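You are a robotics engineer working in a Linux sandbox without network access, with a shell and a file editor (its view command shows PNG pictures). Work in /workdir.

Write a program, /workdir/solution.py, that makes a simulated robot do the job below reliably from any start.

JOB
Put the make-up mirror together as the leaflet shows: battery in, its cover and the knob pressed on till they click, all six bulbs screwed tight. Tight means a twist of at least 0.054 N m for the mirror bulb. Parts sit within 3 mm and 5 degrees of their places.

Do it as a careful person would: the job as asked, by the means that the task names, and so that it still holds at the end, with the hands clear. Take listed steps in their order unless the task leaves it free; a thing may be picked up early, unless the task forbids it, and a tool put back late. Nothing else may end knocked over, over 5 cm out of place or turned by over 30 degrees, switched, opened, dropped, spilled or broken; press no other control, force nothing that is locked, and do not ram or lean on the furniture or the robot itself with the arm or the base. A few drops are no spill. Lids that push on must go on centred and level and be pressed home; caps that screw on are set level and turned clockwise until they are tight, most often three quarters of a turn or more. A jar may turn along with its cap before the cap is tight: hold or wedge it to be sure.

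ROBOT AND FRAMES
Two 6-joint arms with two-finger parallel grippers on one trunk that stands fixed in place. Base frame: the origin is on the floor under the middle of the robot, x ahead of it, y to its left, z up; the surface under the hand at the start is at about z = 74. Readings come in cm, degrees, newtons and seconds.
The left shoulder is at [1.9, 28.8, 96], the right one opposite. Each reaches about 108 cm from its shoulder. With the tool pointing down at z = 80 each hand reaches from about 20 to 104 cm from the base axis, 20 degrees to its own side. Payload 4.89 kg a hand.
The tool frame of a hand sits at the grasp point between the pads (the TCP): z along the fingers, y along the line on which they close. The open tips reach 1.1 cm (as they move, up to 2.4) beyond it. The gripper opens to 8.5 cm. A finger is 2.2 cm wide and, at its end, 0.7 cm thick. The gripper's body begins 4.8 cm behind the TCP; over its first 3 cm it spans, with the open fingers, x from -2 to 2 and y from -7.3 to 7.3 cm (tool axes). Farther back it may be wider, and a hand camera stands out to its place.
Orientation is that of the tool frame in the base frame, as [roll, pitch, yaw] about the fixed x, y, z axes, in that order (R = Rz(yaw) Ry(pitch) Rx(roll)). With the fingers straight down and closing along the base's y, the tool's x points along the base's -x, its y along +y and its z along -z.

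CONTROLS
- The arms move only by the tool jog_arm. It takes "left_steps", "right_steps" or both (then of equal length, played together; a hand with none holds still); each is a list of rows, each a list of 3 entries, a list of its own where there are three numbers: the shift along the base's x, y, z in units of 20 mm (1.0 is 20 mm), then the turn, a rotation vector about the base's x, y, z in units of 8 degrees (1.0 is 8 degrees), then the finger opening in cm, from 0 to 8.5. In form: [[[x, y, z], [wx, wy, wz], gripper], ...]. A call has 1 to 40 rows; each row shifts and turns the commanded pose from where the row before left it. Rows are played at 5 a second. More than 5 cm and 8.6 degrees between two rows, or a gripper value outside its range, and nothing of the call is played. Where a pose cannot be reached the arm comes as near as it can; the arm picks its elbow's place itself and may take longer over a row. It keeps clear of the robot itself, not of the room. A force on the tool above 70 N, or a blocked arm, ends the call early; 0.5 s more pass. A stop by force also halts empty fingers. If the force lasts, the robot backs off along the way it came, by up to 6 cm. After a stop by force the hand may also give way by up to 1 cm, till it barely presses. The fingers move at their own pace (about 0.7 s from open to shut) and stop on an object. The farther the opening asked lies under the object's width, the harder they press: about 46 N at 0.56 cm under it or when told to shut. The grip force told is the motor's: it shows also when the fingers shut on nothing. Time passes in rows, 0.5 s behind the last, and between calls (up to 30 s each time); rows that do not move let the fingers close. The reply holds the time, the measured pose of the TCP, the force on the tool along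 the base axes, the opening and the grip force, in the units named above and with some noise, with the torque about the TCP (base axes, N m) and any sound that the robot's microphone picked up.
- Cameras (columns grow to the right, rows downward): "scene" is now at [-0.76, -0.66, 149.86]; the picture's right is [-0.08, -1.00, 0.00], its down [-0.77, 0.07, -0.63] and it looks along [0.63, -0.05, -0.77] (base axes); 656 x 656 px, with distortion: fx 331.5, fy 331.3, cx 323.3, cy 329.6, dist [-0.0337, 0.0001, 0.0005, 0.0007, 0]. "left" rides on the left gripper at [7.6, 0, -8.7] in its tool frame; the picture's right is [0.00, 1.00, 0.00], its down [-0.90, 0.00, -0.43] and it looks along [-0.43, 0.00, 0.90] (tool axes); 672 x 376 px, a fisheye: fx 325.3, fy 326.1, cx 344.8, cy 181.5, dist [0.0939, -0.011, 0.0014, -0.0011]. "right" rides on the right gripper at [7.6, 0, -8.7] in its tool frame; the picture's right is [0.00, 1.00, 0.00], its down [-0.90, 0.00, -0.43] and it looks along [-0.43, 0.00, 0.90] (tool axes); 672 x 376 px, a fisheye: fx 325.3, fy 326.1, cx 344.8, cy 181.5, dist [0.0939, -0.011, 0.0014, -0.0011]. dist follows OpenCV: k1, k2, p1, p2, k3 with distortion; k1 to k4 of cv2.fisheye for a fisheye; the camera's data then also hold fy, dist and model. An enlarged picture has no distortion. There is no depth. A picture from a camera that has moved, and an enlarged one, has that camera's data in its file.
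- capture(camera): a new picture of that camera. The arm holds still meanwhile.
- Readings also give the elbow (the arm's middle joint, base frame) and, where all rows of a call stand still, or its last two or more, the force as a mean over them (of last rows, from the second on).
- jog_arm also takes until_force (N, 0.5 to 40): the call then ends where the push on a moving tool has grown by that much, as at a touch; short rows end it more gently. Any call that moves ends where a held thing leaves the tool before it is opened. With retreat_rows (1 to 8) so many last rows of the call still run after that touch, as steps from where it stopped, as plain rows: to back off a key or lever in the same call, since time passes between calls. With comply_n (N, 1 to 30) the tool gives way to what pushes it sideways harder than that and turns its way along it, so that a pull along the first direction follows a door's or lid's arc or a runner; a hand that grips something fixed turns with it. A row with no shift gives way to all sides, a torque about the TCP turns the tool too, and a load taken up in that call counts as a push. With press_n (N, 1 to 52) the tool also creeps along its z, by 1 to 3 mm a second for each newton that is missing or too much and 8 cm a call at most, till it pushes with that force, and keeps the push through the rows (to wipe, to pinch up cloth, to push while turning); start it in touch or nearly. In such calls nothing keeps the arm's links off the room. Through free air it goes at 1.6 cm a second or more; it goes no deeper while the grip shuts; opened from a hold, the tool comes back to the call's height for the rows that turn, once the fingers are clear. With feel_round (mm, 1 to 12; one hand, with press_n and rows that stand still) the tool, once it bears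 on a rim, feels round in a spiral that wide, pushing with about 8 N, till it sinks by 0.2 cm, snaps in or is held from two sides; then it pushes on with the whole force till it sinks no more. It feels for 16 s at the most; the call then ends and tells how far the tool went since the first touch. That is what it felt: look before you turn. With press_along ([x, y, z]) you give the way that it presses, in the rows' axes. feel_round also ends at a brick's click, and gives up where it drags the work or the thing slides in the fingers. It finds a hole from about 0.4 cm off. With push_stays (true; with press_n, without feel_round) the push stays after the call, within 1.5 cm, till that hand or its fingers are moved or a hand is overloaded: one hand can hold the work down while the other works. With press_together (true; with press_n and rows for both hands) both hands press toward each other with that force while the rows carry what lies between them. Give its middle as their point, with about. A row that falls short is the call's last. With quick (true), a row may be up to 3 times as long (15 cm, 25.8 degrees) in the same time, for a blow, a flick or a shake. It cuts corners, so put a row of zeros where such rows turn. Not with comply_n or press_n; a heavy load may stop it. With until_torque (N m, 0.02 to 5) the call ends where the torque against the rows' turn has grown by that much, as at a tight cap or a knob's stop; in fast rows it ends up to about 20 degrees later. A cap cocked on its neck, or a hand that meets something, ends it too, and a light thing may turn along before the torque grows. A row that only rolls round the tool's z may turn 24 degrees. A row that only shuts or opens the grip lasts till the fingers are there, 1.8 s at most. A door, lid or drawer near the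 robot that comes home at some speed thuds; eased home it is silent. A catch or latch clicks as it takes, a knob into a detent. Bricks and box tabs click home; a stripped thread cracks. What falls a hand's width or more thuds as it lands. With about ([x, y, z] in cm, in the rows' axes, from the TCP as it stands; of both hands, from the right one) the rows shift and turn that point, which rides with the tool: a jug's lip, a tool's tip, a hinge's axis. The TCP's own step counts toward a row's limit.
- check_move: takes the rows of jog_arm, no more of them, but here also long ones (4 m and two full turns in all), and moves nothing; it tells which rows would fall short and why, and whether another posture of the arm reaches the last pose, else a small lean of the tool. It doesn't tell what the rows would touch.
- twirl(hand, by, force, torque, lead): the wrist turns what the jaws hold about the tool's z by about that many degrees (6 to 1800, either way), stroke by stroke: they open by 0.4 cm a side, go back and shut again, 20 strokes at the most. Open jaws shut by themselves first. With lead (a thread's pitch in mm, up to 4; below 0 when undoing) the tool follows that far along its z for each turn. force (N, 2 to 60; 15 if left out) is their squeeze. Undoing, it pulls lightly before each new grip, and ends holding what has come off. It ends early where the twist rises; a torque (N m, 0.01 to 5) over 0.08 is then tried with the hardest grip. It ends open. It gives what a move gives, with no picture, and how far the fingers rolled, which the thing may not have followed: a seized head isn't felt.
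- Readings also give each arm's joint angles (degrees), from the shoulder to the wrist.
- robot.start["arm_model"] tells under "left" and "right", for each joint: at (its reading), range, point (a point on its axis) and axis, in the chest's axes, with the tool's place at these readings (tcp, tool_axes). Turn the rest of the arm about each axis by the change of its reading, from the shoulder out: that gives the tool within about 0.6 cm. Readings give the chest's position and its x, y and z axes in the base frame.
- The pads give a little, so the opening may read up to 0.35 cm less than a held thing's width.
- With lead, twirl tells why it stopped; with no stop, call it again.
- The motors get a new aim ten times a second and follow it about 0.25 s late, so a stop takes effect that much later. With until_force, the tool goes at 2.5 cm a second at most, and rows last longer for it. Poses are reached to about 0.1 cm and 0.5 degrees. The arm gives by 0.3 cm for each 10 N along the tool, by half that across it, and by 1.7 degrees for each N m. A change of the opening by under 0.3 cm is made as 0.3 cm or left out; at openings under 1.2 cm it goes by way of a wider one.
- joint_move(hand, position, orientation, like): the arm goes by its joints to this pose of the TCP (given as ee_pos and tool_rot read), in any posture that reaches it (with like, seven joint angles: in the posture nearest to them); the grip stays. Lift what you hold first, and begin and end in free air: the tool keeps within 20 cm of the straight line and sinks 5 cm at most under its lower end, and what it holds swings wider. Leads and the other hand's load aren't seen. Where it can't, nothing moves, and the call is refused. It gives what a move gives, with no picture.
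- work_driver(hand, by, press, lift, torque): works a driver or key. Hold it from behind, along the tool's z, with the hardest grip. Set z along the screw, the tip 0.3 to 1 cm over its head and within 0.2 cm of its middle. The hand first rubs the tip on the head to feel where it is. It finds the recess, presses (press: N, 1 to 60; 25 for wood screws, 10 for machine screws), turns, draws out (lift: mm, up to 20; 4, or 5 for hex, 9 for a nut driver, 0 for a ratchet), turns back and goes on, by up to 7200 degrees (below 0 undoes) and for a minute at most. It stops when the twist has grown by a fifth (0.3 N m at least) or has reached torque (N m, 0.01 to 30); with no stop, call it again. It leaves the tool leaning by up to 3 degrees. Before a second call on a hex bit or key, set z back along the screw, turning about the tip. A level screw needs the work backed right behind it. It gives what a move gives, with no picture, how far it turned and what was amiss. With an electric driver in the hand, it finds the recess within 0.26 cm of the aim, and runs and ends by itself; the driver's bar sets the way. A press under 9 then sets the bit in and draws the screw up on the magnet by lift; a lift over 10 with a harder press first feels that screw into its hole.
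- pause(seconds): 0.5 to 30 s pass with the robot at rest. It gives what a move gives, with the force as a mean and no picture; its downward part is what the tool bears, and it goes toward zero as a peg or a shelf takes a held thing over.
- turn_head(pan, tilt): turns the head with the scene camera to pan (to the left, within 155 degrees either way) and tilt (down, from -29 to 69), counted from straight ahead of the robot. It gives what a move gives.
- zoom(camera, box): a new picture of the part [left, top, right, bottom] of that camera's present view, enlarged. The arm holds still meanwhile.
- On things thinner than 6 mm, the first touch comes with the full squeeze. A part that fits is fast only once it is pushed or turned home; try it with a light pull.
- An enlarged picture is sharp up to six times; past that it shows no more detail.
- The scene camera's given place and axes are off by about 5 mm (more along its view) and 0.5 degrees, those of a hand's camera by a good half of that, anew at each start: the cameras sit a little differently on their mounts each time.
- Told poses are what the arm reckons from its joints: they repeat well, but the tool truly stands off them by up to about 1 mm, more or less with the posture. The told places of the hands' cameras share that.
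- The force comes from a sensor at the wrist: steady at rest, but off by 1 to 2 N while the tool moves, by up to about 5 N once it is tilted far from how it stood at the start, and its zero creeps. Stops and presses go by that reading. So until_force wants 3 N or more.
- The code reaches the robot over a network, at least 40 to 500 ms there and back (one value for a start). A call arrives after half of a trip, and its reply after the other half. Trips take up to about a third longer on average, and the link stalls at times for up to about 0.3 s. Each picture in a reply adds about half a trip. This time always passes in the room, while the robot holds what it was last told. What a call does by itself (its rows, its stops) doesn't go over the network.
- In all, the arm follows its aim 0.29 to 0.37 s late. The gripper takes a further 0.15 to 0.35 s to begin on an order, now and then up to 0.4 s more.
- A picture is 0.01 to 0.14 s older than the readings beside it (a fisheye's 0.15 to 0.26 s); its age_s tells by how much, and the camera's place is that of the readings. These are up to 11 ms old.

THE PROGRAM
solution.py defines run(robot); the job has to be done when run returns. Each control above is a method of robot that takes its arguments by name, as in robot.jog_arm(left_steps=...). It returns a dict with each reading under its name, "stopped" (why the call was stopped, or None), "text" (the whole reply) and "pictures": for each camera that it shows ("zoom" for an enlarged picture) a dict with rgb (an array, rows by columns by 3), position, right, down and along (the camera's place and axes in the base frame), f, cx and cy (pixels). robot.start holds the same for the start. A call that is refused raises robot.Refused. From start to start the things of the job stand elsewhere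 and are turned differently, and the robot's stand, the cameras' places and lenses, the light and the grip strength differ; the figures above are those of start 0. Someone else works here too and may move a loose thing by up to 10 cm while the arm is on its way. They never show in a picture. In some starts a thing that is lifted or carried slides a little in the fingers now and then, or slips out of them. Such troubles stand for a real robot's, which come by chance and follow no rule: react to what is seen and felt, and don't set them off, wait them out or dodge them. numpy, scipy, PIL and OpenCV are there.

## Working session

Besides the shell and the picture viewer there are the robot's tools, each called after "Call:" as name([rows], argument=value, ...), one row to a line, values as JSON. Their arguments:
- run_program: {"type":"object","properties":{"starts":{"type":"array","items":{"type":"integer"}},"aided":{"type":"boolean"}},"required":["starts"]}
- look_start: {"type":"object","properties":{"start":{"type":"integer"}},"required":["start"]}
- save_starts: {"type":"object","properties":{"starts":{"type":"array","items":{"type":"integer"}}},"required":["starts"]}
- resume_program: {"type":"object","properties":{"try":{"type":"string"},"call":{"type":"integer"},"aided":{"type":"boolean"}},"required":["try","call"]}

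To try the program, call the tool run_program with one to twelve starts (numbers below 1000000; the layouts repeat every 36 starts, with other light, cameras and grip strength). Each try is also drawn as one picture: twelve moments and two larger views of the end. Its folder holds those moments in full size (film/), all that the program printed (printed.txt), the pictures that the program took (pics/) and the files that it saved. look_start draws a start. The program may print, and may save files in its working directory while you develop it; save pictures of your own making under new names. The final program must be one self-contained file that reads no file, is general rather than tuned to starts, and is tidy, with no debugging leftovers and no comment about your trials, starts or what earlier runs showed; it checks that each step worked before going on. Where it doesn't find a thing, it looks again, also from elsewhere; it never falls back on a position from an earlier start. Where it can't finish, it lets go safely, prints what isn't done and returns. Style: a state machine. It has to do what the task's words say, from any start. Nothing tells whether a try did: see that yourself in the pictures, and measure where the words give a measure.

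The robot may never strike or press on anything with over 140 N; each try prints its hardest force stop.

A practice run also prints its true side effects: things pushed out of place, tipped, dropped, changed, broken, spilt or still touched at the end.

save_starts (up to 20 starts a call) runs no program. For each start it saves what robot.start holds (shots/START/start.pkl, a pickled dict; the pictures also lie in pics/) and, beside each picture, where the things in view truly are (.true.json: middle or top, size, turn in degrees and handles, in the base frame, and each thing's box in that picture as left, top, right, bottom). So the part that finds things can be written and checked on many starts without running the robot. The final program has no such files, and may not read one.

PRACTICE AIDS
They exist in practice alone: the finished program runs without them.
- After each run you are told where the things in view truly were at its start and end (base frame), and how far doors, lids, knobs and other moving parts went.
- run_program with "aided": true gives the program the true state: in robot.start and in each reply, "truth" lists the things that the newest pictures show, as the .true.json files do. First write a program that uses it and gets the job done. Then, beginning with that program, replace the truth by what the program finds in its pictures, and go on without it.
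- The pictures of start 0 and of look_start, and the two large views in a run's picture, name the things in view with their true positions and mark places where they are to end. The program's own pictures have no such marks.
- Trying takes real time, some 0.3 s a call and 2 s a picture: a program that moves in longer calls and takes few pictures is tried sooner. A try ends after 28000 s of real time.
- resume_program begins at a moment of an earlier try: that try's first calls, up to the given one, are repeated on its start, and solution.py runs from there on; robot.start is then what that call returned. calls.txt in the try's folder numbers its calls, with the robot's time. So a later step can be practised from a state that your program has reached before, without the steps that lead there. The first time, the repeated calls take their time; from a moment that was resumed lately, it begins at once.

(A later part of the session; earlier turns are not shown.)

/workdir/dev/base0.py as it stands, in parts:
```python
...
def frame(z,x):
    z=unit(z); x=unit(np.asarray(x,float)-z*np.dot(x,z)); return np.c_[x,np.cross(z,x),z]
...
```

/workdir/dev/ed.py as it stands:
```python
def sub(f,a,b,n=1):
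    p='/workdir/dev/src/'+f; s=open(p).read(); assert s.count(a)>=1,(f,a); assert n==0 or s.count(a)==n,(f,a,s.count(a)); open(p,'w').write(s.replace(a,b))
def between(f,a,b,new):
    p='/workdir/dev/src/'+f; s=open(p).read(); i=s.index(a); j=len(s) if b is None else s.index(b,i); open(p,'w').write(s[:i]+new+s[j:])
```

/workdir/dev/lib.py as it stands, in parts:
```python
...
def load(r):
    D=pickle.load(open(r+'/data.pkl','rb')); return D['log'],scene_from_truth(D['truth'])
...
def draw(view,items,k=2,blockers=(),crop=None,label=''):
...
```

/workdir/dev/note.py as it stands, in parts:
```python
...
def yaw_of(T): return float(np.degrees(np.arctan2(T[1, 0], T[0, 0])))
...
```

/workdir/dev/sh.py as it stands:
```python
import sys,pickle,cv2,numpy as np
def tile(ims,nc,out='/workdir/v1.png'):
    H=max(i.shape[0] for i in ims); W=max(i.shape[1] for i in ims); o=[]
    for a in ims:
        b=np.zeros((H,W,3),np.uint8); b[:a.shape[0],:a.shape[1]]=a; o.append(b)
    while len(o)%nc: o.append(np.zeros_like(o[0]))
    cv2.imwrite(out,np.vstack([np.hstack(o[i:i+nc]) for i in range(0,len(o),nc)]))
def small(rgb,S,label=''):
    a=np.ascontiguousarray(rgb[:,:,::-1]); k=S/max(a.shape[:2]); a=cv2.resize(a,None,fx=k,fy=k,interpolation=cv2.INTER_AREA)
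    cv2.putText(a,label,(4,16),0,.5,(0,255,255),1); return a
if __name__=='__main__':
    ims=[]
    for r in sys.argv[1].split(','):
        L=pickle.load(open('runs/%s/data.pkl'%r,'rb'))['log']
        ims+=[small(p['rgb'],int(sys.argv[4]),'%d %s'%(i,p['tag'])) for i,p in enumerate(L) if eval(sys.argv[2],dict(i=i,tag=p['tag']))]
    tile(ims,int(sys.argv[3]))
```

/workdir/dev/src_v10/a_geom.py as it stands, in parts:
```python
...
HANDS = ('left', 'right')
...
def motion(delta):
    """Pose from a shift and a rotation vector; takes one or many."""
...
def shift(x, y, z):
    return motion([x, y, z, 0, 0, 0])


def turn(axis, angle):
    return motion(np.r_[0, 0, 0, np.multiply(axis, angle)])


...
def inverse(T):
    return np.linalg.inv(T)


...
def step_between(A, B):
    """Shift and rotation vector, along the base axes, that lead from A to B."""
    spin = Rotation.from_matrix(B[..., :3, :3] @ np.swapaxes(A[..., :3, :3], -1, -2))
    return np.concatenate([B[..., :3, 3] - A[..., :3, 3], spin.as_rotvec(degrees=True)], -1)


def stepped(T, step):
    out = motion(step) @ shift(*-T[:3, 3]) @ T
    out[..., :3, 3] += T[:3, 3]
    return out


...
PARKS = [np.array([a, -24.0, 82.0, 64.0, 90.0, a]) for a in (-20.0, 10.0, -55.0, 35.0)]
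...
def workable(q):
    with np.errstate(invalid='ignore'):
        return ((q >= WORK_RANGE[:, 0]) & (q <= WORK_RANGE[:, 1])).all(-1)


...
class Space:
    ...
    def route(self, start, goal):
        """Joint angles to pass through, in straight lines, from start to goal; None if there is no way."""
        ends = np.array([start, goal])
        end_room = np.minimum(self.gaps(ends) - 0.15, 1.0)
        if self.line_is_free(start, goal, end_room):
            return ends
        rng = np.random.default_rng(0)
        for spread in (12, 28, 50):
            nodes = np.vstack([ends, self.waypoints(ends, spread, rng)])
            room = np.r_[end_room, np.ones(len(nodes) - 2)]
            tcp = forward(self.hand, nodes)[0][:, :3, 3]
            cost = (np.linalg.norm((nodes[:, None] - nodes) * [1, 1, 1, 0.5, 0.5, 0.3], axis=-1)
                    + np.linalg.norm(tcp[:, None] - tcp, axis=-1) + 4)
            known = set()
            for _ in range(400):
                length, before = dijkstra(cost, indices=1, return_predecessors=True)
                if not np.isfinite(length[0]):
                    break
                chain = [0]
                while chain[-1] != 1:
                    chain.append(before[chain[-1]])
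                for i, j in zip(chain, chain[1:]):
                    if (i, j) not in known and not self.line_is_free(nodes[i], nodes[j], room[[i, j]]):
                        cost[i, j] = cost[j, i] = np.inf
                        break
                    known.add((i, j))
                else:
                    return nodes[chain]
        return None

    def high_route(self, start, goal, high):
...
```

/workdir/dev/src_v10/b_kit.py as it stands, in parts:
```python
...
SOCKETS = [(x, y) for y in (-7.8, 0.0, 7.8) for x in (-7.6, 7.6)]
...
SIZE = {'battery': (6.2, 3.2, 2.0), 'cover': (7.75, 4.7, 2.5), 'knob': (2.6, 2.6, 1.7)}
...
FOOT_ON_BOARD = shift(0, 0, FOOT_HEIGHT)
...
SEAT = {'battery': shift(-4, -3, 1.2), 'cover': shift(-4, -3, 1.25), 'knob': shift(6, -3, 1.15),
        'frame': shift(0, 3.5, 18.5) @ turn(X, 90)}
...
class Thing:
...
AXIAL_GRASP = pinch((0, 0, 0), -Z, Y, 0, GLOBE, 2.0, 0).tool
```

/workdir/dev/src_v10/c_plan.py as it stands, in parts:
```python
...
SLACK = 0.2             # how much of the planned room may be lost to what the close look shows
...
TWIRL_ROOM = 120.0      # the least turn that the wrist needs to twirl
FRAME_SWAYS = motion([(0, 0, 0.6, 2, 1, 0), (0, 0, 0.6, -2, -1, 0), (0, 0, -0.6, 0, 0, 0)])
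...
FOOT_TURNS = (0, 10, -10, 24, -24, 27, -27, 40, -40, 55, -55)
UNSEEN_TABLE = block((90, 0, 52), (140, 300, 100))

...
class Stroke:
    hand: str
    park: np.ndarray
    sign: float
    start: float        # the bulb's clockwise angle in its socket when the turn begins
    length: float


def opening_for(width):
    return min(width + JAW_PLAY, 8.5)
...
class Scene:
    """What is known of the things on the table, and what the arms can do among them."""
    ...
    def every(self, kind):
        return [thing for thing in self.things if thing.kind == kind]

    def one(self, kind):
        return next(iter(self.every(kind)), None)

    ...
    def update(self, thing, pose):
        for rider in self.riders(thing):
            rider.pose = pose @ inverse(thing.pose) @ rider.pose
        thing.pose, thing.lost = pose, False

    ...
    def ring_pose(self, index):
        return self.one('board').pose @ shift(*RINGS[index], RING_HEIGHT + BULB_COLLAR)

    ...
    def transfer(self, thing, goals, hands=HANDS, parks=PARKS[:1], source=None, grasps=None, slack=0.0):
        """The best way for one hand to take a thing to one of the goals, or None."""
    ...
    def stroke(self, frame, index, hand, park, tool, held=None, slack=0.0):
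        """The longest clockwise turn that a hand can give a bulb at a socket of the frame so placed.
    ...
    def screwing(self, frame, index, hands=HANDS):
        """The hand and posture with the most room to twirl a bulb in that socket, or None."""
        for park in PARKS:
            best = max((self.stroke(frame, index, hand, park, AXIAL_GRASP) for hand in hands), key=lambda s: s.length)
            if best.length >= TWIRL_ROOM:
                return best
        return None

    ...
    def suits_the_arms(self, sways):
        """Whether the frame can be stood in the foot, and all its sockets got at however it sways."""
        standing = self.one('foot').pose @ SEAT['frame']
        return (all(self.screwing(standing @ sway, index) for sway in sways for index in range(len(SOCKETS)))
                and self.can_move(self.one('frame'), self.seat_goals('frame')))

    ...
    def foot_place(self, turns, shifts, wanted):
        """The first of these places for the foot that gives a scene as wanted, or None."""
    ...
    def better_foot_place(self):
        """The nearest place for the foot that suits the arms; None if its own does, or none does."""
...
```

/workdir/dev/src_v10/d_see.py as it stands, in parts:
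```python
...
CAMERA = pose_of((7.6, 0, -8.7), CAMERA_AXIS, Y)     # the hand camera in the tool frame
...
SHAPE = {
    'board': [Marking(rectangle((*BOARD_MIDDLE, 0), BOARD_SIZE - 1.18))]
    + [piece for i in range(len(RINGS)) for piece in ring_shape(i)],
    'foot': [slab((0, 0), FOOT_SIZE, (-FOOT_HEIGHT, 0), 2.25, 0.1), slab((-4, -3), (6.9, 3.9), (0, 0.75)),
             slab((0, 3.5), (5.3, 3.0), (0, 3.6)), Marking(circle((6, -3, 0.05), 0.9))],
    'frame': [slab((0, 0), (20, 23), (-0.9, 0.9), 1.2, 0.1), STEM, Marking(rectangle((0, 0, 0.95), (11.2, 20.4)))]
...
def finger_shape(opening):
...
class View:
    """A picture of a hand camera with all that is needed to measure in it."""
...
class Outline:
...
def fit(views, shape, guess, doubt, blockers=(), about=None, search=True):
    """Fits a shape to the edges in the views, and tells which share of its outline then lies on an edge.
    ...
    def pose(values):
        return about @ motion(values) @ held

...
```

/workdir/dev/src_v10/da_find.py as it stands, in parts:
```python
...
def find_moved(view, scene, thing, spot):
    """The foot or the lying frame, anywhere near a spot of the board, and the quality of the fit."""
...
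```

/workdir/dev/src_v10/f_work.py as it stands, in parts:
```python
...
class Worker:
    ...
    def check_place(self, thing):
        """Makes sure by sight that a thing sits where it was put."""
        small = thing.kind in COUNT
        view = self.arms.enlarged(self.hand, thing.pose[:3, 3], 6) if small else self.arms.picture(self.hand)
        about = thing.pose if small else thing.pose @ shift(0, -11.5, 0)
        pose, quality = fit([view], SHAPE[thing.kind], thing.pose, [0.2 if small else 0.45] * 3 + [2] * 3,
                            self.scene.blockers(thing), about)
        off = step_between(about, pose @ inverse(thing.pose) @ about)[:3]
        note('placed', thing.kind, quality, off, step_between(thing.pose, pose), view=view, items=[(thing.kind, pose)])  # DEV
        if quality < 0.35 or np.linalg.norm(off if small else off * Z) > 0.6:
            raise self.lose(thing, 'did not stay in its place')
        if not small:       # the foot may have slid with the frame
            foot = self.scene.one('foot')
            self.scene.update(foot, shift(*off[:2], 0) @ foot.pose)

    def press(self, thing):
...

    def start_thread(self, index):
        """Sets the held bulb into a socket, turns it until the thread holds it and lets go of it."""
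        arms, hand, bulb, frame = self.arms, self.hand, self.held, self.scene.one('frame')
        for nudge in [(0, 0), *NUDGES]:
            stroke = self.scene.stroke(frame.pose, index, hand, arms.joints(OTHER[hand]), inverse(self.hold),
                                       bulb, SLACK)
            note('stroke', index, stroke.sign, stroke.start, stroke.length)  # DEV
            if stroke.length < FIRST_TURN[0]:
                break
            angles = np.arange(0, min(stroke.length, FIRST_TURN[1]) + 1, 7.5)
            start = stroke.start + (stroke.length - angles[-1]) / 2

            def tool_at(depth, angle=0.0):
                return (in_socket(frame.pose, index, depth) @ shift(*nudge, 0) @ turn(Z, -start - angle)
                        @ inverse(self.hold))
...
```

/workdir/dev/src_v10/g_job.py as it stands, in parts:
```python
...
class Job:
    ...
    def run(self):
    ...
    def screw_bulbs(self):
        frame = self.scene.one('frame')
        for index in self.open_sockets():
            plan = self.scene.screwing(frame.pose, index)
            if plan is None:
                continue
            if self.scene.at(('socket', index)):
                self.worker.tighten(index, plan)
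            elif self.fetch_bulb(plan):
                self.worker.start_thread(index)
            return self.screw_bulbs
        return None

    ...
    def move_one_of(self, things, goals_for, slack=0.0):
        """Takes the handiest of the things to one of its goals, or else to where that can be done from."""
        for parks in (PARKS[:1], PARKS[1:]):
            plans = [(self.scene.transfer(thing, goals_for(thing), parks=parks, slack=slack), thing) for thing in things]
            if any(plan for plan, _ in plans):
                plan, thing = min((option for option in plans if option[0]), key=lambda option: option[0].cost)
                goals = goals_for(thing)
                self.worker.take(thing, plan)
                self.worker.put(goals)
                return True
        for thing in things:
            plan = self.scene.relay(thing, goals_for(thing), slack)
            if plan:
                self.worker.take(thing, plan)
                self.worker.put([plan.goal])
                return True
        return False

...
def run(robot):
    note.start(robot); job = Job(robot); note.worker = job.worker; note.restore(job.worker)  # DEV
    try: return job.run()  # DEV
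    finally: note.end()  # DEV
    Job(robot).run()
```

View /workdir/runs/045_start3023/film.png

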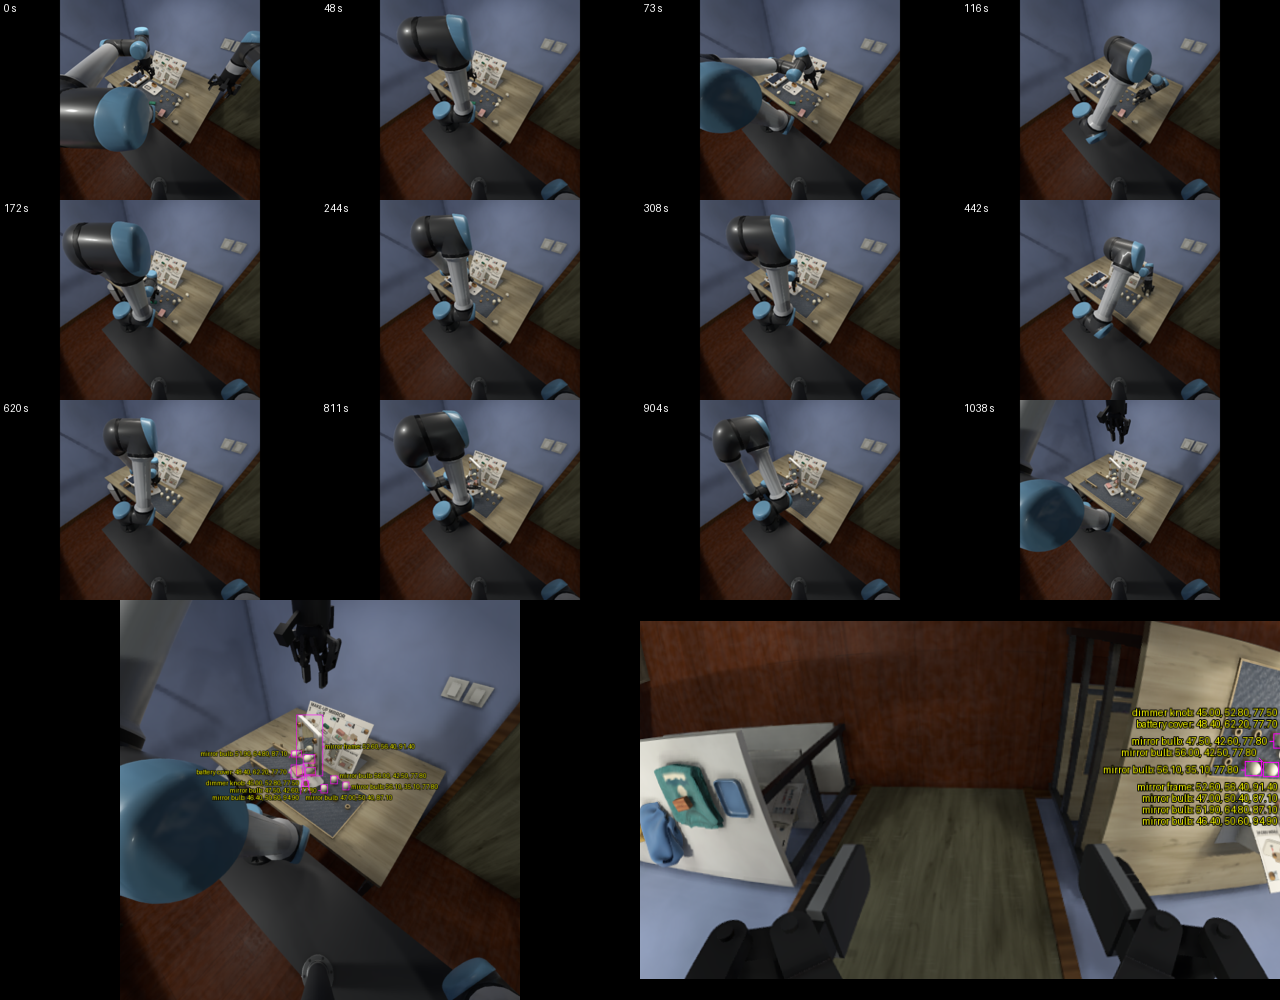

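```bash
cd /workdir; sed -n 1,75p dev/src/d_see.py | head -120; grep -n "def find_moved" -A28 dev/src/da_find.py; cat runs/045_start3023/pics/318_left.json; ls runs/045_start3023/pics | grep png | sed -n 80,110p | tr '\n' ' '
```

```text
# ---------------------------------------------------------------- pictures and outlines

CAMERA_AXIS = unit([-0.43, 0, 0.903])
CAMERA = pose_of((7.6, 0, -8.7), CAMERA_AXIS, Y)     # the hand camera in the tool frame
CHANNELS = np.array([[1 / 3, 1 / 3, 1 / 3], [1.6, -1.6, 0], [0.8, 0.8, -1.6]], np.float32)


class Solid:
    """A convex piece of a thing; its silhouette and its sharp edges show in pictures."""

    def __init__(self, points, creases=False, shown=True):
        hull = ConvexHull(points)
        self.planes = np.unique(hull.equations.round(5), axis=0)
        self.centre = hull.points.mean(0)
        self.radius = np.linalg.norm(hull.points - self.centre, axis=1).max()
        face, corner = np.nonzero((hull.neighbors > np.arange(len(hull.neighbors))[:, None]) & shown)
        self.ends = hull.points[np.stack([hull.simplices[face, (corner + k) % 3] for k in (1, 2)], 1)]
        self.normals = hull.equations[np.stack([face, hull.neighbors[face, corner]], 1), :3]
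        self.sharp = ((self.normals[:, 0] * self.normals[:, 1]).sum(1) < 0.5) & creases

    def edges_seen_from(self, eye):
        facing = np.einsum('efk,ek->ef', self.normals, eye - self.ends[:, 0]) > 0
        return self.ends[(facing[:, 0] != facing[:, 1]) | (self.sharp & facing.any(1))]

    def hides(self, points, eye):
        sight = eye - points
        along = np.clip(((self.centre - points) * sight).sum(1) / (sight * sight).sum(1), 0, 1)
        hidden = np.linalg.norm(points + along[:, None] * sight - self.centre, axis=1) < self.radius
        height = points[hidden] @ self.planes[:, :3].T + self.planes[:, 3] + 0.02
        slope = sight[hidden] @ self.planes[:, :3].T
        crossing = -height / np.where(np.abs(slope) < 1e-9, 1e-9, slope)
        hidden[hidden] = (np.where(slope < -1e-9, crossing, 0).max(1, initial=0)
                          < np.where(slope >= -1e-9, crossing, 1).min(1, initial=1))
        return hidden


class Marking:
    """A flat outline, running anticlockwise as seen from the side on which it shows."""

    def __init__(self, points):
        self.ends = np.stack([points, np.roll(points, -1, 0)], 1)
        self.normal = unit(np.cross(self.ends[:, 0], self.ends[:, 1]).sum(0))

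    def edges_seen_from(self, eye):
        return self.ends if unit(eye - self.ends[0, 0]) @ self.normal > 0.15 else self.ends[:0]

    def hides(self, points, eye):
        return np.zeros(len(points), bool)


def circle(centre, radius, count=36):
    angle = np.linspace(0, 2 * np.pi, count, endpoint=False)
    return np.add(centre, radius * np.c_[np.cos(angle), np.sin(angle), 0 * angle])


def rectangle(centre, size, radius=0.0):
    corners = []
    for quarter, sign in enumerate([(1, 1), (-1, 1), (-1, -1), (1, -1)]):
        angle = (quarter + np.linspace(0, 1, 9 if radius else 1)) * np.pi / 2
        flat = np.multiply(sign, np.divide(size, 2) - radius) + radius * np.c_[np.cos(angle), np.sin(angle)]
        corners.append(np.c_[flat, 0 * angle])
    return np.add(centre, np.vstack(corners))


def slab(centre, size, heights, radius=0.0, bevel=0.0, **options):
    """An upright prism between two heights, its corners and its edges rounded."""
    low, high = heights
    layers = [(z, bevel * (1 - np.cos(a))) for a in np.radians((0, 30, 60, 90) if bevel else (0,))
              for z in (low + bevel * (1 - np.sin(a)), high - bevel * (1 - np.sin(a)))]
    return Solid(np.vstack([rectangle((*centre, z), np.subtract(size, 2 * inset), max(radius - inset, 0))
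                            for z, inset in layers]), **options)


67:def find_moved(view, scene, thing, spot):
68-    """The foot or the lying frame, anywhere near a spot of the board, and the quality of the fit."""
69-    heights = [RESTING_HEIGHT[thing.kind]] + [FRAME_IN_CRADLE[2, 3], 5.7] * (thing.kind == 'frame')
70-    blockers = scene.blockers(thing)
71-    outline, guesses = [Marking(edge) for edge in TOP_EDGES[thing.kind]], []
72-    for height in heights:
73-        spots = scene.one('board').pose @ motion([(spot[0] + x, spot[1] + y, height, 0, 0, 0)
74-                                                  for x, y in product(np.arange(-15, 15.1, 1.0), repeat=2)])
75-        level, _ = find_level([view], outline, np.concatenate([spots @ turn(Z, a) for a in range(0, 180, 5)]), 4, 2.2)
76-        guesses += [level, level @ turn(Z, 180)]
77-    pose, quality = fit_large(view, thing.kind, guesses, blockers)
78-    if thing.kind == 'frame':       # only the stem tells which way round it lies
79-        pose, stem = best_of((T, showing(view, STEM, T, blockers)) for T in (pose, pose @ turn(Z, 180)))
80-        note('stem', stem)  # DEV
81-        quality *= stem > 0.25
82-    return pose, quality
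83-
84-
85-def fit_large(view, kind, guesses, blockers):
86-    """Fits the foot or the lying frame; height and tilt stay as guessed unless the picture speaks against that."""
87-    level, tilted = (best_of(fit([view], SHAPE[kind], guess, doubt, blockers) for guess in guesses)
88-                     for doubt in ((0.5, 0.5, 0, 0, 0, 1.5), (0.6, 0.6, 0.6, 3, 3, 2)))
89-    if tilted[1] < level[1] + 0.04 and level[1] > GOOD_FIT + 0.1:
90-        return level
91-    for doubt in ((0.8, 0.8, 1.2, 7, 7, 2), (0.4, 0.4, 0.5, 2, 2, 1)):
92-        tilted = best_of([tilted, fit([view], SHAPE[kind], tilted[0], doubt, blockers)])
93-    return tilted if tilted[1] > level[1] + 0.04 else level
94-
95-
{"position": [52.56, 58.03, 110.68], "right": [0.0066, 1.0, -0.0053], "down": [1.0, -0.0066, -0.0003], "along": [-0.0004, -0.0053, -1.0], "f": 325.3, "cx": 344.8, "cy": 181.5, "fy": 326.1, "dist": [0.0939, -0.011, 0.0014, -0.0011], "model": "fisheye", "age_s": 0.159}380_zoom.png 385_left.png 386_zoom.png 403_left.png 404_zoom.png 426_left.png 427_zoom.png 428_zoom.png 430_zoom.png 437_left.png 438_zoom.png 
```

```bash
cd /workdir; grep -n "class View" -A22 dev/src/d_see.py; cat > /tmp/f3023.py <<'E'
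exec(open('/workdir/dev/lib.py').read())
import json
LAY=pickle.load(open('/workdir/dev/layouts2.pkl','rb'))
sc=Scene(); sc.things=[Thing(k,p.copy(),pl) for k,p,pl in LAY[35]]
board,foot=sc.one('board'),sc.one('foot')
for k in SIZE: t=sc.one(k); t.pose=foot.pose@SEAT[k]; t.place='seat'
for i,b in enumerate(sc.every('bulb')): b.pose=sc.ring_pose(i); b.place=('ring',i)
def vw(n):
    p=json.load(open('/workdir/runs/045_start3023/pics/%s.json'%n)); p['rgb']=cv2.imread('/workdir/runs/045_start3023/pics/%s.png'%n)[:,:,::-1].copy()
    C=np.eye(4); C[:3,:3]=np.c_[p['right'],p['down'],p['along']]; C[:3,3]=p['position']
    return View(p,'left',C@inverse(CAMERA),8.5,np.eye(4))
for n in ['279_left','294_left','297_left','318_left']:
    v=vw(n); pose,q=find_moved(v,sc,foot,(0,0)); rel=inverse(board.pose@FOOT_ON_BOARD)@pose
    print(n,round(q,2),rel[:3,3],round(yaw_of(rel),1)); sc.update(foot,pose)
    print('  sways',sc.suits_the_arms(FRAME_SWAYS),'nominal',sc.suits_the_arms([np.eye(4)]))
g=sc.better_foot_place(); print(None if g is None else (g.offset[:3,3],yaw_of(g.offset)))
st=foot.pose@SEAT['frame']
for n in ['340_left','352_left','370_zoom','379_left','385_left','403_left','426_left','437_left']:
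    if 'left' not in n: continue
    v=vw(n); pose,q=fit([v],SHAPE['frame'],st,(1.2,.1,1.2,1,5,.5),[])
    print(n,round(q,2),step_between(st,pose),[bool(sc.screwing(pose,i)) for i in range(6)])
E
python /tmp/f3023.py
```

```text
135:class View:
136-    """A picture of a hand camera with all that is needed to measure in it."""
137-
138-    def __init__(self, picture, hand, tool, opening, mount_error):
139-        self.picture, self.hand, self.tool = picture, hand, tool
140-        self.rgb = picture['rgb'].astype(np.float32)
141-        self.told = np.eye(4)
142-        self.told[:3] = np.c_[picture['right'], picture['down'], picture['along'], picture['position']]
143-        self.fingers = [(tool, finger_shape(opening))]
144-        self.focal = float(picture['f'])
145-        self.channels = self.rgb @ CHANNELS.T
146-        self.fields = {}
147-        self.correct(mount_error)
148-
149-    def correct(self, mount_error):
150-        self.camera = self.tool @ mount_error @ inverse(self.tool) @ self.told
151-        self.eye = self.camera[:3, 3]
152-
153-    def project(self, points):
154-        return through_lens(self.picture, (np.asarray(points, float) - self.eye) @ self.camera[:3, :3])
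155-
156-    def holds(self, pixels, margin=3):
157-        return ((pixels > margin) & (pixels < np.array(self.rgb.shape[1::-1]) - 1 - margin)).all(-1)
279_left 0.84 [0.02 0.26 0.  ] -0.2
  sways False nominal False
294_left 0.75 [0.33 3.28 0.  ] 1.8
  sways False nominal False
297_left 0.83 [0.34 3.27 0.  ] 1.7
  sways False nominal False
318_left 0.72 [0.07 0.3  0.  ] -23.9
  sways True nominal True
None
340_left 0.52 [ 0.91 -0.15 -0.23 -0.77  5.15  0.21] [True, True, True, True, True, True]
352_left 0.29 [-0.87 -0.19  0.07 -0.46 -0.63 -0.12] [True, True, True, True, True, True]
379_left 0.41 [-0.05 -0.19  0.01  0.04  1.32  0.18] [True, True, True, True, True, True]
385_left 0.41 [-0.06 -0.19 -0.01 -0.12  1.41  0.03] [True, True, True, True, True, True]
403_left 0.4 [-0.43 -0.1  -0.09 -2.23 -1.51  0.05] [True, True, True, True, True, True]
426_left 0.38 [-0.26 -0.16  0.04 -1.43  0.55  0.23] [True, True, True, True, True, True]
437_left 0.38 [-0.14 -0.31  0.36  1.96  2.75  0.42] [True, True, True, True, True, True]
```

```bash
cd /workdir; cat > /tmp/grid.py <<'E'
exec(open('/workdir/dev/lib.py').read())
LAY=pickle.load(open('/workdir/dev/layouts2.pkl','rb'))
l=int(sys.argv[1])
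sc=Scene(); sc.things=[Thing(k,p.copy(),pl) for k,p,pl in LAY[l]]
board,foot=sc.one('board'),sc.one('foot')
for k in SIZE: t=sc.one(k); t.pose=foot.pose@SEAT[k]; t.place='seat'
for i,b in enumerate(sc.every('bulb')): b.pose=sc.ring_pose(i); b.place=('ring',i)
xs=np.arange(-5,5.1,1.25); ys=np.arange(5,-5.1,-1.25)
def ok(x,y,a):
    sc.update(foot,board.pose@FOOT_ON_BOARD@shift(x,y,0)@turn(Z,a)); st=foot.pose@SEAT['frame']
    return all(sc.stroke(st,i,'left',PARKS[0],AXIAL_GRASP).length>=TWIRL_ROOM for i in (0,1,3,5,2,4))
for A in eval(sys.argv[2]):
    print('layout',l,' '.join('%-9d'%a for a in A))
    for y in ys: print('%9.1f'%y,' '.join(''.join('#' if ok(x,y,a) else '.' for x in xs) for a in A),flush=True)
E
(python /tmp/grid.py 35 "[(-30,-27,-24,-21,-18),(-3,0,3,6,9,12,15)]" > /tmp/g1.txt & python /tmp/grid.py 13 "[(-30,-27,-24,-21,-18),(-3,0,3,6,9,12,15)]" > /tmp/g2.txt; wait); cat /tmp/g1.txt /tmp/g2.txt
```

```text
layout 35 -30       -27       -24       -21       -18      
      5.0 ####..... ......... ......... ......... .........
      3.8 ######... ##....... ......... ......... .........
      2.5 ########. #####.... #........ ......... .........
      1.2 ######### ########. ####..... ......... .........
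      0.0 ######### ######### #######.. ###...... .........
     -1.2 ######### ########. #######.. ######... ##.......
     -2.5 #######.. ######... ######... #####.... ####.....
     -3.8 ######... #####.... ####..... ###...... ###......
     -5.0 #####.... ####..... ###...... ##....... ##.......
layout 35 -3        0         3         6         9         12        15       
      5.0 #######.. #######.. #######.. ######### ######### ########. #######..
      3.8 #........ ......... ####..... ####..... ####..... ######... #####....
      2.5 ......... ......... ......... ......... ......... #........ ##.......
      1.2 ......... ......... ......... ......... ......... ......... .........
      0.0 ......... ......... ......... ......... ......... ......... .........
     -1.2 ......... ......... ......... ......... ......... ......... .........
     -2.5 ......... ......... ......... ......... ......... ......... .........
     -3.8 ......... ......... ......... ......... ......... ......... .........
     -5.0 ......... ......... ......... ......... ......... ......... .........
layout 13 -30       -27       -24       -21       -18      
      5.0 ###...... ......... ......... ......... .........
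      3.8 ######... ##....... ......... ......... .........
      2.5 ########. #####.... #........ ......... .........
      1.2 ######### ########. ####..... ......... .........
      0.0 ######### ######### #######.. ###...... .........
     -1.2 ######### ########. #######.. ######... ##.......
     -2.5 #######.. ######... #####.... #####.... ####.....
     -3.8 ######... #####.... ####..... ###...... ###......
     -5.0 #####.... ####..... ###...... ##....... #........
layout 13 -3        0         3         6         9         12        15       
      5.0 #######.. ######... #######.. ######### ######### ########. ######...
      3.8 #........ ......... ......... ###...... ####..... ######... ####.....
      2.5 ......... ......... ......... ......... ......... #........ ##.......
      1.2 ......... ......... ......... ......... ......... ......... .........
      0.0 ......... ......... ......... ......... ......... ......... .........
     -1.2 ......... ......... ......... ......... ......... ......... .........
     -2.5 ......... ......... ......... ......... ......... ......... .........
     -3.8 ......... ......... ......... ......... ......... ......... .........
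     -5.0 ......... ......... ......... ......... ......... ......... .........
```

```bash
cd /workdir; cat >> /tmp/f3023.py <<'E'
print()
ims=[]
for n in ['329_left','340_left','352_left','379_left','385_left','403_left','426_left','437_left']:
    v=vw(n); v.fingers=[(v.tool,finger_shape(4.0))]
    res=[fit([v],SHAPE['foot'],foot.pose@turn(Z,a),(.6,.6,0,0,0,2),[]) for a in (-2,0,2,4,6)]
    pf,qf=max(res,key=lambda r:r[1])
    res=[fit([v],SHAPE['frame'],st@turn(Y,a)@shift(0,0,z),(.6,.1,.6,1,2,.4),[]) for a in (-2,0,2,4,6) for z in (-.5,0,.5)]
    pose,q=max(res,key=lambda r:r[1])
    print(n,'foot',round(qf,2),step_between(foot.pose,pf)[[0,1,5]],'frame',round(q,2),step_between(st,pose),''.join('#' if sc.screwing(pose,i) else '.' for i in range(6)))
    ims.append(draw(v,[(SHAPE['frame'],pose)],1,label=n))
cv2.imwrite('/tmp/o.png',np.vstack([np.hstack(ims[i:i+2]) for i in range(0,8,2)]))
E
python /tmp/f3023.py | tail -8; awk '{printf "%s:%s:%s ", $1,$2,$4}' runs/045_start3023/calls.txt | tr ' ' '\n' | sed -n 272,404p | grep -v jog_arm | tr '\n' ' '
```

```text
329_left foot 0.56 [-2.57  0.82  6.33] frame 0.35 [-0.32 -0.3  -0.46 -0.35  0.54  5.7 ] .#.#.#
340_left foot 0.47 [-0.26 -0.62  3.79] frame 0.7 [ 0.08 -0.43 -0.33 -0.21 -0.45  3.6 ] .#.#.#
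352_left foot 0.44 [ 0.04 -1.11  4.06] frame 0.47 [-0.6  -0.44 -0.02  0.48  0.44 -0.09] ######
379_left foot 0.53 [-0.02 -1.    4.56] frame 0.55 [ 0.13 -0.48  0.07  0.39  0.47  2.13] .#.#.#
385_left foot 0.55 [-0.   -0.98  4.31] frame 0.63 [ 0.21 -0.62  0.05 -0.48  0.23  2.3 ] .#.#.#
403_left foot 0.48 [-0.28 -0.96  5.01] frame 0.58 [-0.54 -0.43  0.04  0.86  0.06  5.97] .#.#.#
426_left foot 0.52 [-0.2  -0.91  4.1 ] frame 0.57 [-0.21 -0.53 -0.09 -0.32 -0.66  6.13] ......
437_left foot 0.82 [ 0.04 -0.98  4.28] frame 0.49 [-0.53 -0.09 -0.73  0.22  0.33  5.85] .#.#.#
274:632.4:capture 277:643.5:capture 282:653.2:capture 284:662.0:capture 294:699.5:capture 298:720.5:zoom 305:748.9:capture 306:749.1:zoom 322:790.4:zoom 330:815.1:capture 331:815.3:zoom 336:821.6:capture 337:821.8:zoom 353:858.7:capture 354:858.9:zoom 357:871.8:twirl 359:885.1:twirl 361:898.6:twirl 364:914.0:twirl 366:927.9:twirl 369:948.8:twirl 371:963.2:twirl 374:967.4:capture 375:967.6:zoom 376:968.3:zoom 378:980.0:zoom 385:999.4:capture 386:999.6:zoom 
```

```bash
cd /workdir; cp -r dev/src dev/src_v10b 2>/dev/null; cat > /tmp/e1.py <<'E'
exec(open('/workdir/dev/ed.py').read())
E
cat dev/ed.py; grep -n "screwing(\|FRAME_SWAYS\|PLANNED_BEND\|\.stroke(\|Stroke(" dev/src/*.py
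cat > /tmp/wide.py <<'E'
exec(open('/workdir/dev/lib.py').read())
LAY=pickle.load(open('/workdir/dev/layouts2.pkl','rb'))
WIDE=np.concatenate([motion([(x,0,z,0,a,0) for x,z,a in [(1,0,4),(-1,0,-4),(1,0,-4),(-1,0,4)]]),FRAME_SWAYS])
for l in eval(sys.argv[1]):
    sc=Scene(); sc.things=[Thing(k,p.copy(),pl) for k,p,pl in LAY[l]]
    board,foot=sc.one('board'),sc.one('foot')
    for k in SIZE: t=sc.one(k); t.pose=foot.pose@SEAT[k]; t.place='seat'
    for i,b in enumerate(sc.every('bulb')): b.pose=sc.ring_pose(i); b.place=('ring',i)
    p0=foot.pose[:3,3].round(0); y0=round(yaw_of(foot.pose))
    t0=time.time(); g=sc.better_foot_place(); dt=time.time()-t0
    if g: sc.update(foot,g.pose)
    st=foot.pose@SEAT['frame']
    print(l,p0[:2],y0,'now:',None if g is None else (g.offset[:2,3],round(yaw_of(g.offset))),'%.1fs'%dt,' '.join(''.join('#' if sc.screwing(st@s,i) else '.' for i in range(6)) for s in WIDE[:4]),flush=True)
E
(python /tmp/wide.py "range(0,18)" > /tmp/g1.txt & python /tmp/wide.py "range(18,36)" > /tmp/g2.txt; wait); cat /tmp/g1.txt /tmp/g2.txt
```

```text
def sub(f,a,b,n=1):
    p='/workdir/dev/src/'+f; s=open(p).read(); assert s.count(a)>=1,(f,a); assert n==0 or s.count(a)==n,(f,a,s.count(a)); open(p,'w').write(s.replace(a,b))
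def between(f,a,b,new):
    p='/workdir/dev/src/'+f; s=open(p).read(); i=s.index(a); j=len(s) if b is None else s.index(b,i); open(p,'w').write(s[:i]+new+s[j:])
dev/src/a_geom.py:91:PLANNED_BEND = 14.0     # the least that plans leave of the elbow's bend, since things may lie a little farther off
dev/src/a_geom.py:275:            good = (workable(q) & (np.abs(q[..., 4]) > 7) & ((q[..., 2] > PLANNED_BEND) | (slack > 0))).all(1)
dev/src/c_plan.py:12:FRAME_SWAYS = motion([(0, 0, 0.6, 2, 1, 0), (0, 0, 0.6, -2, -1, 0), (0, 0, -0.6, 0, 0, 0)])
dev/src/c_plan.py:273:        best = Stroke(hand, park, 1.0, 0.0, 0.0)
dev/src/c_plan.py:279:                best = Stroke(hand, park, sign, run[0], run[-1] - run[0])
dev/src/c_plan.py:282:    def screwing(self, frame, index, hands=HANDS):
dev/src/c_plan.py:285:            best = max((self.stroke(frame, index, hand, park, AXIAL_GRASP) for hand in hands), key=lambda s: s.length)
dev/src/c_plan.py:296:        return (all(self.screwing(standing @ sway, index) for sway in sways for index in range(len(SOCKETS)))
dev/src/c_plan.py:316:        for sways in (FRAME_SWAYS, [np.eye(4)]):
dev/src/f_work.py:498:            stroke = self.scene.stroke(frame.pose, index, hand, arms.joints(OTHER[hand]), inverse(self.hold),
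dev/src/g_job.py:106:            plan = self.scene.screwing(frame.pose, index)
0 [80.  2.] -135 now: None 0.8s ###### ###### ###### ######
1 [90. 13.] -135 now: None 0.8s ###### ###### ###### ######
2 [49. 13.] -90 now: None 0.9s ###### ###### ###### ######
3 [83. 20.] -135 now: None 0.8s ###### ###### ###### ######
4 [83. 13.] -135 now: None 0.8s ###### ###### ###### ######
5 [83.  6.] -135 now: None 0.8s ###### ###### ###### ######
6 [44. 18.] -90 now: (array([2. , 3.7]), 0) 1.1s ###### .##### ###### ######
7 [83. 13.] -135 now: None 0.8s ###### ###### ###### ######
8 [80. 10.] -135 now: None 0.8s ###### ###### ###### ######
9 [54. 18.] -90 now: None 1.0s ###### ###### ###### ######
10 [83.  6.] -135 now: None 0.8s ###### ###### ###### ######
11 [54. 53.] -90 now: (array([0. , 4.2]), 0) 0.6s ###### ###### ###### ######
12 [83.  6.] -135 now: None 0.9s ###### ###### ###### ######
13 [49. 58.] -90 now: (array([0., 0.]), -24) 2.1s .#.#.# ###### ###### .#.#.#
14 [50. 58.] -90 now: (array([0. , 4.2]), 10) 1.1s ###### ###### ###### ######
15 [90. 13.] -135 now: None 0.8s ###### ###### ###### ######
16 [80.  2.] -135 now: None 0.8s ###### ###### ###### ######
17 [44. 18.] -90 now: (array([2. , 3.7]), 0) 1.0s ###### .##### ###### ######
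18 [83. 13.] -135 now: None 0.8s ###### ###### ###### ######
19 [83. -1.] -135 now: None 0.8s ###### ###### ###### ######
20 [83. 13.] -135 now: None 0.8s ###### ###### ###### ######
21 [87.  2.] -135 now: None 0.8s ###### ###### ###### ######
22 [49. 58.] -90 now: (array([0., 0.]), -24) 2.2s .#.#.# ###### ###### .#.#.#
23 [49. 58.] -90 now: (array([0., 0.]), -24) 2.2s .#.#.# ###### ###### .#.#.#
24 [45. 18.] -90 now: (array([2. , 3.7]), 0) 1.0s ###### .##### ###### ######
25 [80. 10.] -135 now: None 0.8s ###### ###### ###### ######
26 [80. 10.] -135 now: None 0.8s ###### ###### ###### ######
27 [83. -1.] -135 now: None 0.8s ###### ###### ###### ######
28 [44. 18.] -90 now: (array([2. , 3.7]), 0) 1.0s ###### .##### ###### ######
29 [55. 18.] -90 now: None 1.1s ###### ###### ###### ######
30 [54. 18.] -90 now: None 1.1s ###### ###### ###### ######
31 [94. 10.] -135 now: None 0.9s ###### ###### ###### ######
32 [50. 58.] -90 now: (array([0., 0.]), -24) 2.1s .#.#.# ###### ###### .#.#.#
33 [50. 53.] -90 now: (array([-1.,  0.]), -27) 2.8s .....# ###### ###### .#.#.#
34 [83. 13.] -135 now: None 0.8s ###### ###### ###### ######
35 [50. 58.] -90 now: (array([0., 0.]), -24) 2.2s .#.#.# ###### ###### .#.#.#
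```

```bash
cd /workdir; grep -h "placed frame" runs/04[1-6]_*/notes.txt runs/03[6-9]_*/notes.txt 2>/dev/null | cut -c1-110 | tail -30; echo; for f in runs/04[1-6]_*/notes.txt runs/03[6-9]_*/notes.txt; do awk '/take frame/{p=1} p&&/felt/{print FILENAME, $0} /placed frame/{p=0}' $f; done | cut -c1-170
```

```text
642 c282 placed frame 0.73 [-0.00 -0.04 -0.07] [-0.07 -0.02 -0.07 -0.11 -0.35 0.52] |fra err [0.04 0.06 -0.07]
720 c321 placed frame 0.73 [0.06 -0.02 -0.03] [0.04 -0.01 -0.03 -0.05 -0.09 0.01] |fra err [-0.07 0.00 -0.03] 
613 c284 placed frame 0.75 [0.02 0.03 -0.06] [-0.24 0.15 -0.06 -0.59 -1.26 -0.12] #76
662 c262 placed frame 0.78 [0.01 0.02 -0.01] [0.03 0.03 -0.01 -0.04 0.11 0.02] #64
807 c332 placed frame 0.72 [0.00 0.03 -0.05] [-0.14 0.07 -0.05 -0.15 -0.72 -1.08] #70
796 c288 placed frame 0.76 [-0.03 0.08 0.03] [-0.03 0.10 0.03 -0.11 0.00 0.01] #60
680 c301 placed frame 0.77 [-0.04 0.03 -0.08] [0.00 -0.00 -0.08 0.15 0.20 -0.04] #70
652 c275 placed frame 0.71 [0.15 0.01 0.01] [0.07 0.02 0.01 -0.05 -0.40 -2.28] #63
653 c268 placed frame 0.75 [0.01 0.00 -0.03] [-0.02 -0.06 -0.03 0.33 -0.14 0.28] #67
659 c271 placed frame 0.72 [0.05 -0.05 -0.05] [0.06 -0.04 -0.05 -0.01 0.02 -0.08] #72

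runs/041_start1994/notes.txt 636 c278 felt -0.23 [-0.18 -0.05 -0.23 0.38 0.19 -0.49] [4.10 3.40 0.20] [] |fra err [-0.06 0.01 -0.13] tilt 89/89
runs/041_start2002/notes.txt 714 c317 felt -0.33 [-0.12 0.06 -0.33 0.22 -0.09 -0.06] [0.90 0.20 0.00] [] |fra err [-0.15 -0.04 -0.03] tilt 90/89
runs/044_start107/notes.txt 606 c280 felt -0.30 [-0.13 0.04 -0.30 -0.20 -0.92 -0.28] [1.40 0.90 -3.70] []
runs/044_start130/notes.txt 801 c328 felt -0.38 [-0.55 -0.01 -0.38 0.05 -1.64 -1.18] [-2.10 -0.60 -1.90] []
runs/044_start134/notes.txt 788 c284 felt -0.26 [0.15 -0.25 -0.26 1.25 -0.06 0.28] [-1.40 -1.00 0.60] []
runs/044_start141/notes.txt 645 c271 felt 0.09 [-0.88 0.18 0.09 -1.04 -0.85 -2.87] [4.80 -7.10 4.50] []
runs/046_start3017/notes.txt 646 c264 felt -0.34 [-0.12 0.03 -0.34 0.14 -0.30 0.16] [0.40 -2.20 -0.70] []
runs/046_start3023/notes.txt 653 c267 felt -0.31 [-0.05 -0.06 -0.31 -0.04 0.00 -0.16] [4.20 -1.50 3.90] []
```

```bash
cd /workdir; rm -rf dev/src_v10b; cat > /tmp/e1.py <<'E'
exec(open('/workdir/dev/ed.py').read())
sub('a_geom.py',"""PLANNED_BEND = 14.0     # the least that plans leave of the elbow's bend, since things may lie a little farther off
""","""LEAST_WAG = 3.5         # with less bend than this in the wrist, two of its joints line up
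PLANNED_BEND, PLANNED_WAG = 14.0, 7.0   # what plans leave of these bends, since things may lie a little differently
""")
sub('a_geom.py',"""            good = (workable(q) & (np.abs(q[..., 4]) > 7) & ((q[..., 2] > PLANNED_BEND) | (slack > 0))).all(1)
""","""            bend, wag = q[..., 2], np.abs(q[..., 4])
            good = (workable(q) & (wag > LEAST_WAG if slack > 0 else (wag > PLANNED_WAG) & (bend > PLANNED_BEND))).all(1)
""".replace("            good = (workable(q) & (wag > LEAST_WAG if slack > 0 else (wag > PLANNED_WAG) & (bend > PLANNED_BEND))).all(1)\n",
"""            easy = wag > LEAST_WAG if slack > 0 else (wag > PLANNED_WAG) & (bend > PLANNED_BEND)
            good = (workable(q) & easy).all(1)
"""))
between('c_plan.py','FRAME_SWAYS =','UNSEEN_TABLE',"""# How the standing frame may be off its place: by its play in the foot, and where the foot skids as it goes in.
FRAME_SWAYS = np.array([(0, 0, 0.6, 2, 1, 0), (0, 0, 0.6, -2, -1, 0), (0, 0, -0.6, 0, 0, 0)])
FOOT_SKIDS = np.array([(x, 0, 0, 0, angle, 0) for x in (1, -1) for angle in (4, -4)])
FOOT_SHIFTS = [(0, 4.2), (2, 3.7), (-2, 3.7), (3.5, 2.3), (4.2, 0), (-4.2, 0), (0, -4.2), (0, 2), (0, 0), (-1, 0),
               (-2.5, -1.2), (-3.5, -2)]
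FOOT_ASIDE = [(3, -3), (0, -4.2), (4.2, 0), (-3, -3)]     # away from a bulb that lies behind it
FOOT_TURNS, WIDE_FOOT_TURNS = (0, 10, -10, 24, -24, 27, -27), (40, -40, 55, -55)
""")
sub('c_plan.py',"""    length: float

""","""    length: float
    slack: float

""")
sub('c_plan.py',"Stroke(hand, park, 1.0, 0.0, 0.0)","Stroke(hand, park, 1.0, 0.0, 0.0, slack)")
sub('c_plan.py',"run[-1] - run[0])\n","run[-1] - run[0], slack)\n")
between('c_plan.py','    def screwing(','            if best.length >= TWIRL_ROOM','''    def screwing(self, frame, index, slack=0.0):
        """The hand and posture with the most room to twirl a bulb in that socket, or None."""
        for park in PARKS:
            best = max((self.stroke(frame, index, hand, park, AXIAL_GRASP, slack=slack) for hand in HANDS),
                       key=lambda stroke: stroke.length)
''')
sub('c_plan.py',"""        return (all(self.screwing(standing @ sway, index) for sway in sways for index in range(len(SOCKETS)))
""","""        return (all(self.screwing(frame, index) for frame in standing @ motion(sways) for index in range(len(SOCKETS)))
""")
between('c_plan.py',"        for sways in (FRAME_SWAYS, [np.eye(4)]):","        return None\n" if 0 else None,'''        for sways, turns in ((np.vstack([FOOT_SKIDS, FRAME_SWAYS]), FOOT_TURNS),
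                             (FRAME_SWAYS, FOOT_TURNS + WIDE_FOOT_TURNS),
                             (np.zeros((1, 6)), FOOT_TURNS + WIDE_FOOT_TURNS)):
            if self.suits_the_arms(0.7 * sways):
                break
            if goal := self.foot_place(turns, FOOT_SHIFTS, lambda trial: trial.suits_the_arms(sways)):
                return goal
        return None
''')
sub('f_work.py',"""        off = step_between(about, pose @ inverse(thing.pose) @ about)[:3]
""","""        off = step_between(about, pose @ inverse(thing.pose) @ about)
""")
sub('f_work.py',"quality, off, step_between(thing.pose, pose)","quality, off[:3], step_between(thing.pose, pose)")
sub('f_work.py',"np.linalg.norm(off if small else off * Z) > 0.6","np.linalg.norm(off[:3] if small else off[2]) > 0.6")
sub('f_work.py',"""        if not small:       # the foot may have slid with the frame
            foot = self.scene.one('foot')
            self.scene.update(foot, shift(*off[:2], 0) @ foot.pose)
""","""        if not small:       # the foot may have skidded with the frame
            foot = self.scene.one('foot')
            self.scene.update(foot, stepped(about, off * (1, 1, 0, 0, 0, 1)) @ inverse(about) @ foot.pose)
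""")
sub('f_work.py',"def start_thread(self, index):","def start_thread(self, index, plan):")
sub('f_work.py',"bulb, SLACK)\n","bulb, SLACK + plan.slack)\n")
sub('g_job.py',"plan = self.scene.screwing(frame.pose, index)\n","plan = self.scene.screwing(frame.pose, index) or self.scene.screwing(frame.pose, index, SLACK)\n")
sub('g_job.py',"self.worker.start_thread(index)","self.worker.start_thread(index, plan)")
sub('g_job.py',"""            plans = [(self.scene.transfer(thing, goals_for(thing), parks=parks, slack=slack), thing) for thing in things]
""","""            plans = [(self.scene.transfer(thing, goals_for(thing), parks=parks, slack=slack), thing)
                     for thing in things]
""")
E
python /tmp/e1.py; grep -n "def farthest_behind" -A6 dev/src/f_work.py
sed -i 's/^WIDE=.*/WIDE=motion(FOOT_SKIDS)/' /tmp/wide.py
(python /tmp/wide.py "[6,11,13,14,17,22,9]" > /tmp/g1.txt & python /tmp/wide.py "[23,24,28,32,33,35,2]" > /tmp/g2.txt; wait); cat /tmp/g1.txt /tmp/g2.txt
```

```text
78:    def farthest_behind(self, tool, sign, most, way=None):
79-        """The pose farthest back, by `most` at the most, for which the arm has room; by default along the fingers."""
80-        way = -tool[:3, 2] if way is None else way
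81-        tools = np.array([shift(*back * way) @ tool for back in np.arange(most, 1.5, -0.5)])
82-        return tools[np.argmax(np.minimum(self.space(self.hand).rate(tools[:, None], sign)[0], 0))]
83-
84-    def release(self, width, most=BACK_OFF, way=None):
6 [44. 18.] -90 now: (array([0. , 4.2]), 10) 5.9s ###### ###### ###### ######
11 [54. 53.] -90 now: (array([0. , 4.2]), 0) 1.3s ###### ###### ###### ######
13 [49. 58.] -90 now: (array([0., 0.]), -27) 4.1s ###### ###### ###### ######
14 [50. 58.] -90 now: (array([0. , 4.2]), 10) 2.0s ###### ###### ###### ######
17 [44. 18.] -90 now: (array([0. , 4.2]), 10) 6.3s ###### ###### ###### ######
22 [49. 58.] -90 now: (array([0., 0.]), -27) 4.4s ###### ###### ###### ######
9 [54. 18.] -90 now: None 2.5s ###### ###### ###### ######
23 [49. 58.] -90 now: (array([0., 0.]), -27) 4.2s ###### ###### ###### ######
24 [45. 18.] -90 now: (array([0. , 4.2]), 10) 5.6s ###### ###### ###### ######
28 [44. 18.] -90 now: (array([0. , 4.2]), 10) 6.4s ###### ###### ###### ######
32 [50. 58.] -90 now: (array([0., 0.]), -27) 5.0s ###### ###### ###### ######
33 [50. 53.] -90 now: (array([-1.,  0.]), -27) 5.0s .....# ###### .#.#.# ######
35 [50. 58.] -90 now: (array([0., 0.]), -27) 5.0s ###### ###### ###### ######
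2 [49. 13.] -90 now: None 2.1s ###### ###### ###### ######
```

```bash
cd /workdir; sed -i "s/    return all(sc.stroke.*/    return sc.has_room('foot',shift(0,0,.8)@foot.pose,.2,foot) and all(sc.screwing(st,i) for i in (0,1,3,5,2,4))/; s/^xs=.*/xs=np.arange(-3,4.1,1); ys=np.arange(5,-4.1,-1)/; s/'%-9d'/'%-8d'/" /tmp/grid.py
(python /tmp/grid.py 33 "[(-30,-27,-24,-21,-18,0,5,10,15,20)]" > /tmp/g1.txt & (python /tmp/grid.py 6 "[(-5,0,5,10,15)]"; python /tmp/grid.py 35 "[(-28,-24,-20)]") > /tmp/g2.txt; wait); cat /tmp/g1.txt /tmp/g2.txt
```

```text
layout 33 -30      -27      -24      -21      -18      0        5        10       15       20      
      5.0 ........ ........ ........ ........ ........ ........ .##...## ..###### ........ ..##....
      4.0 ........ ........ ........ ........ ........ ........ ........ ........ ........ ........
      3.0 ........ ........ ........ ........ ........ ........ ........ ........ ........ ........
      2.0 ..##.... ........ ........ ........ ........ ........ ........ ........ ........ ........
      1.0 ..#####. ..#..... ........ ........ ........ ........ ........ ........ ........ ........
      0.0 ..####.. ..##.... ........ ........ ........ ........ ........ ........ ........ ........
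     -1.0 ..###... ..#..... ........ ........ ........ ........ ........ ........ ........ ........
     -2.0 ..#..... ........ ........ ........ ........ ........ ........ ........ ........ ........
     -3.0 ........ ........ ........ ........ ........ ........ ........ ........ ........ ........
     -4.0 ........ ........ ........ ........ ........ ........ ........ ........ ........ ........
layout 6 -5       0        5        10       15      
      5.0 ......#. ....#### .######. ..#####. ..######
      4.0 ......#. ....#### ..#####. ..####.. ..######
      3.0 ......## ....#### ..#####. ..#####. ..#####.
      2.0 ........ ....#### ..#####. ..#####. ..####..
      1.0 ........ .....### ...####. ..#####. ..####..
      0.0 ........ ......## ...####. ..#####. ..#####.
     -1.0 ........ ......## ....#### ..#####. ..#####.
     -2.0 ........ ......## ......## ..###### ..#####.
     -3.0 ........ .......# ........ ..###### ..######
     -4.0 ........ .......# ........ ..###### ..######
layout 35 -28      -24      -20     
      5.0 ........ ........ ........
      4.0 ........ ........ ........
      3.0 ..##.... ........ ........
      2.0 ..#####. ........ ........
      1.0 ..###### ..##.... ........
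      0.0 ..#####. ..#####. ........
     -1.0 ..#####. ..#####. ..##....
     -2.0 ..####.. ..####.. ..##....
     -3.0 ..####.. ..##.... ..#.....
     -4.0 ..##.... ..#..... ........
```

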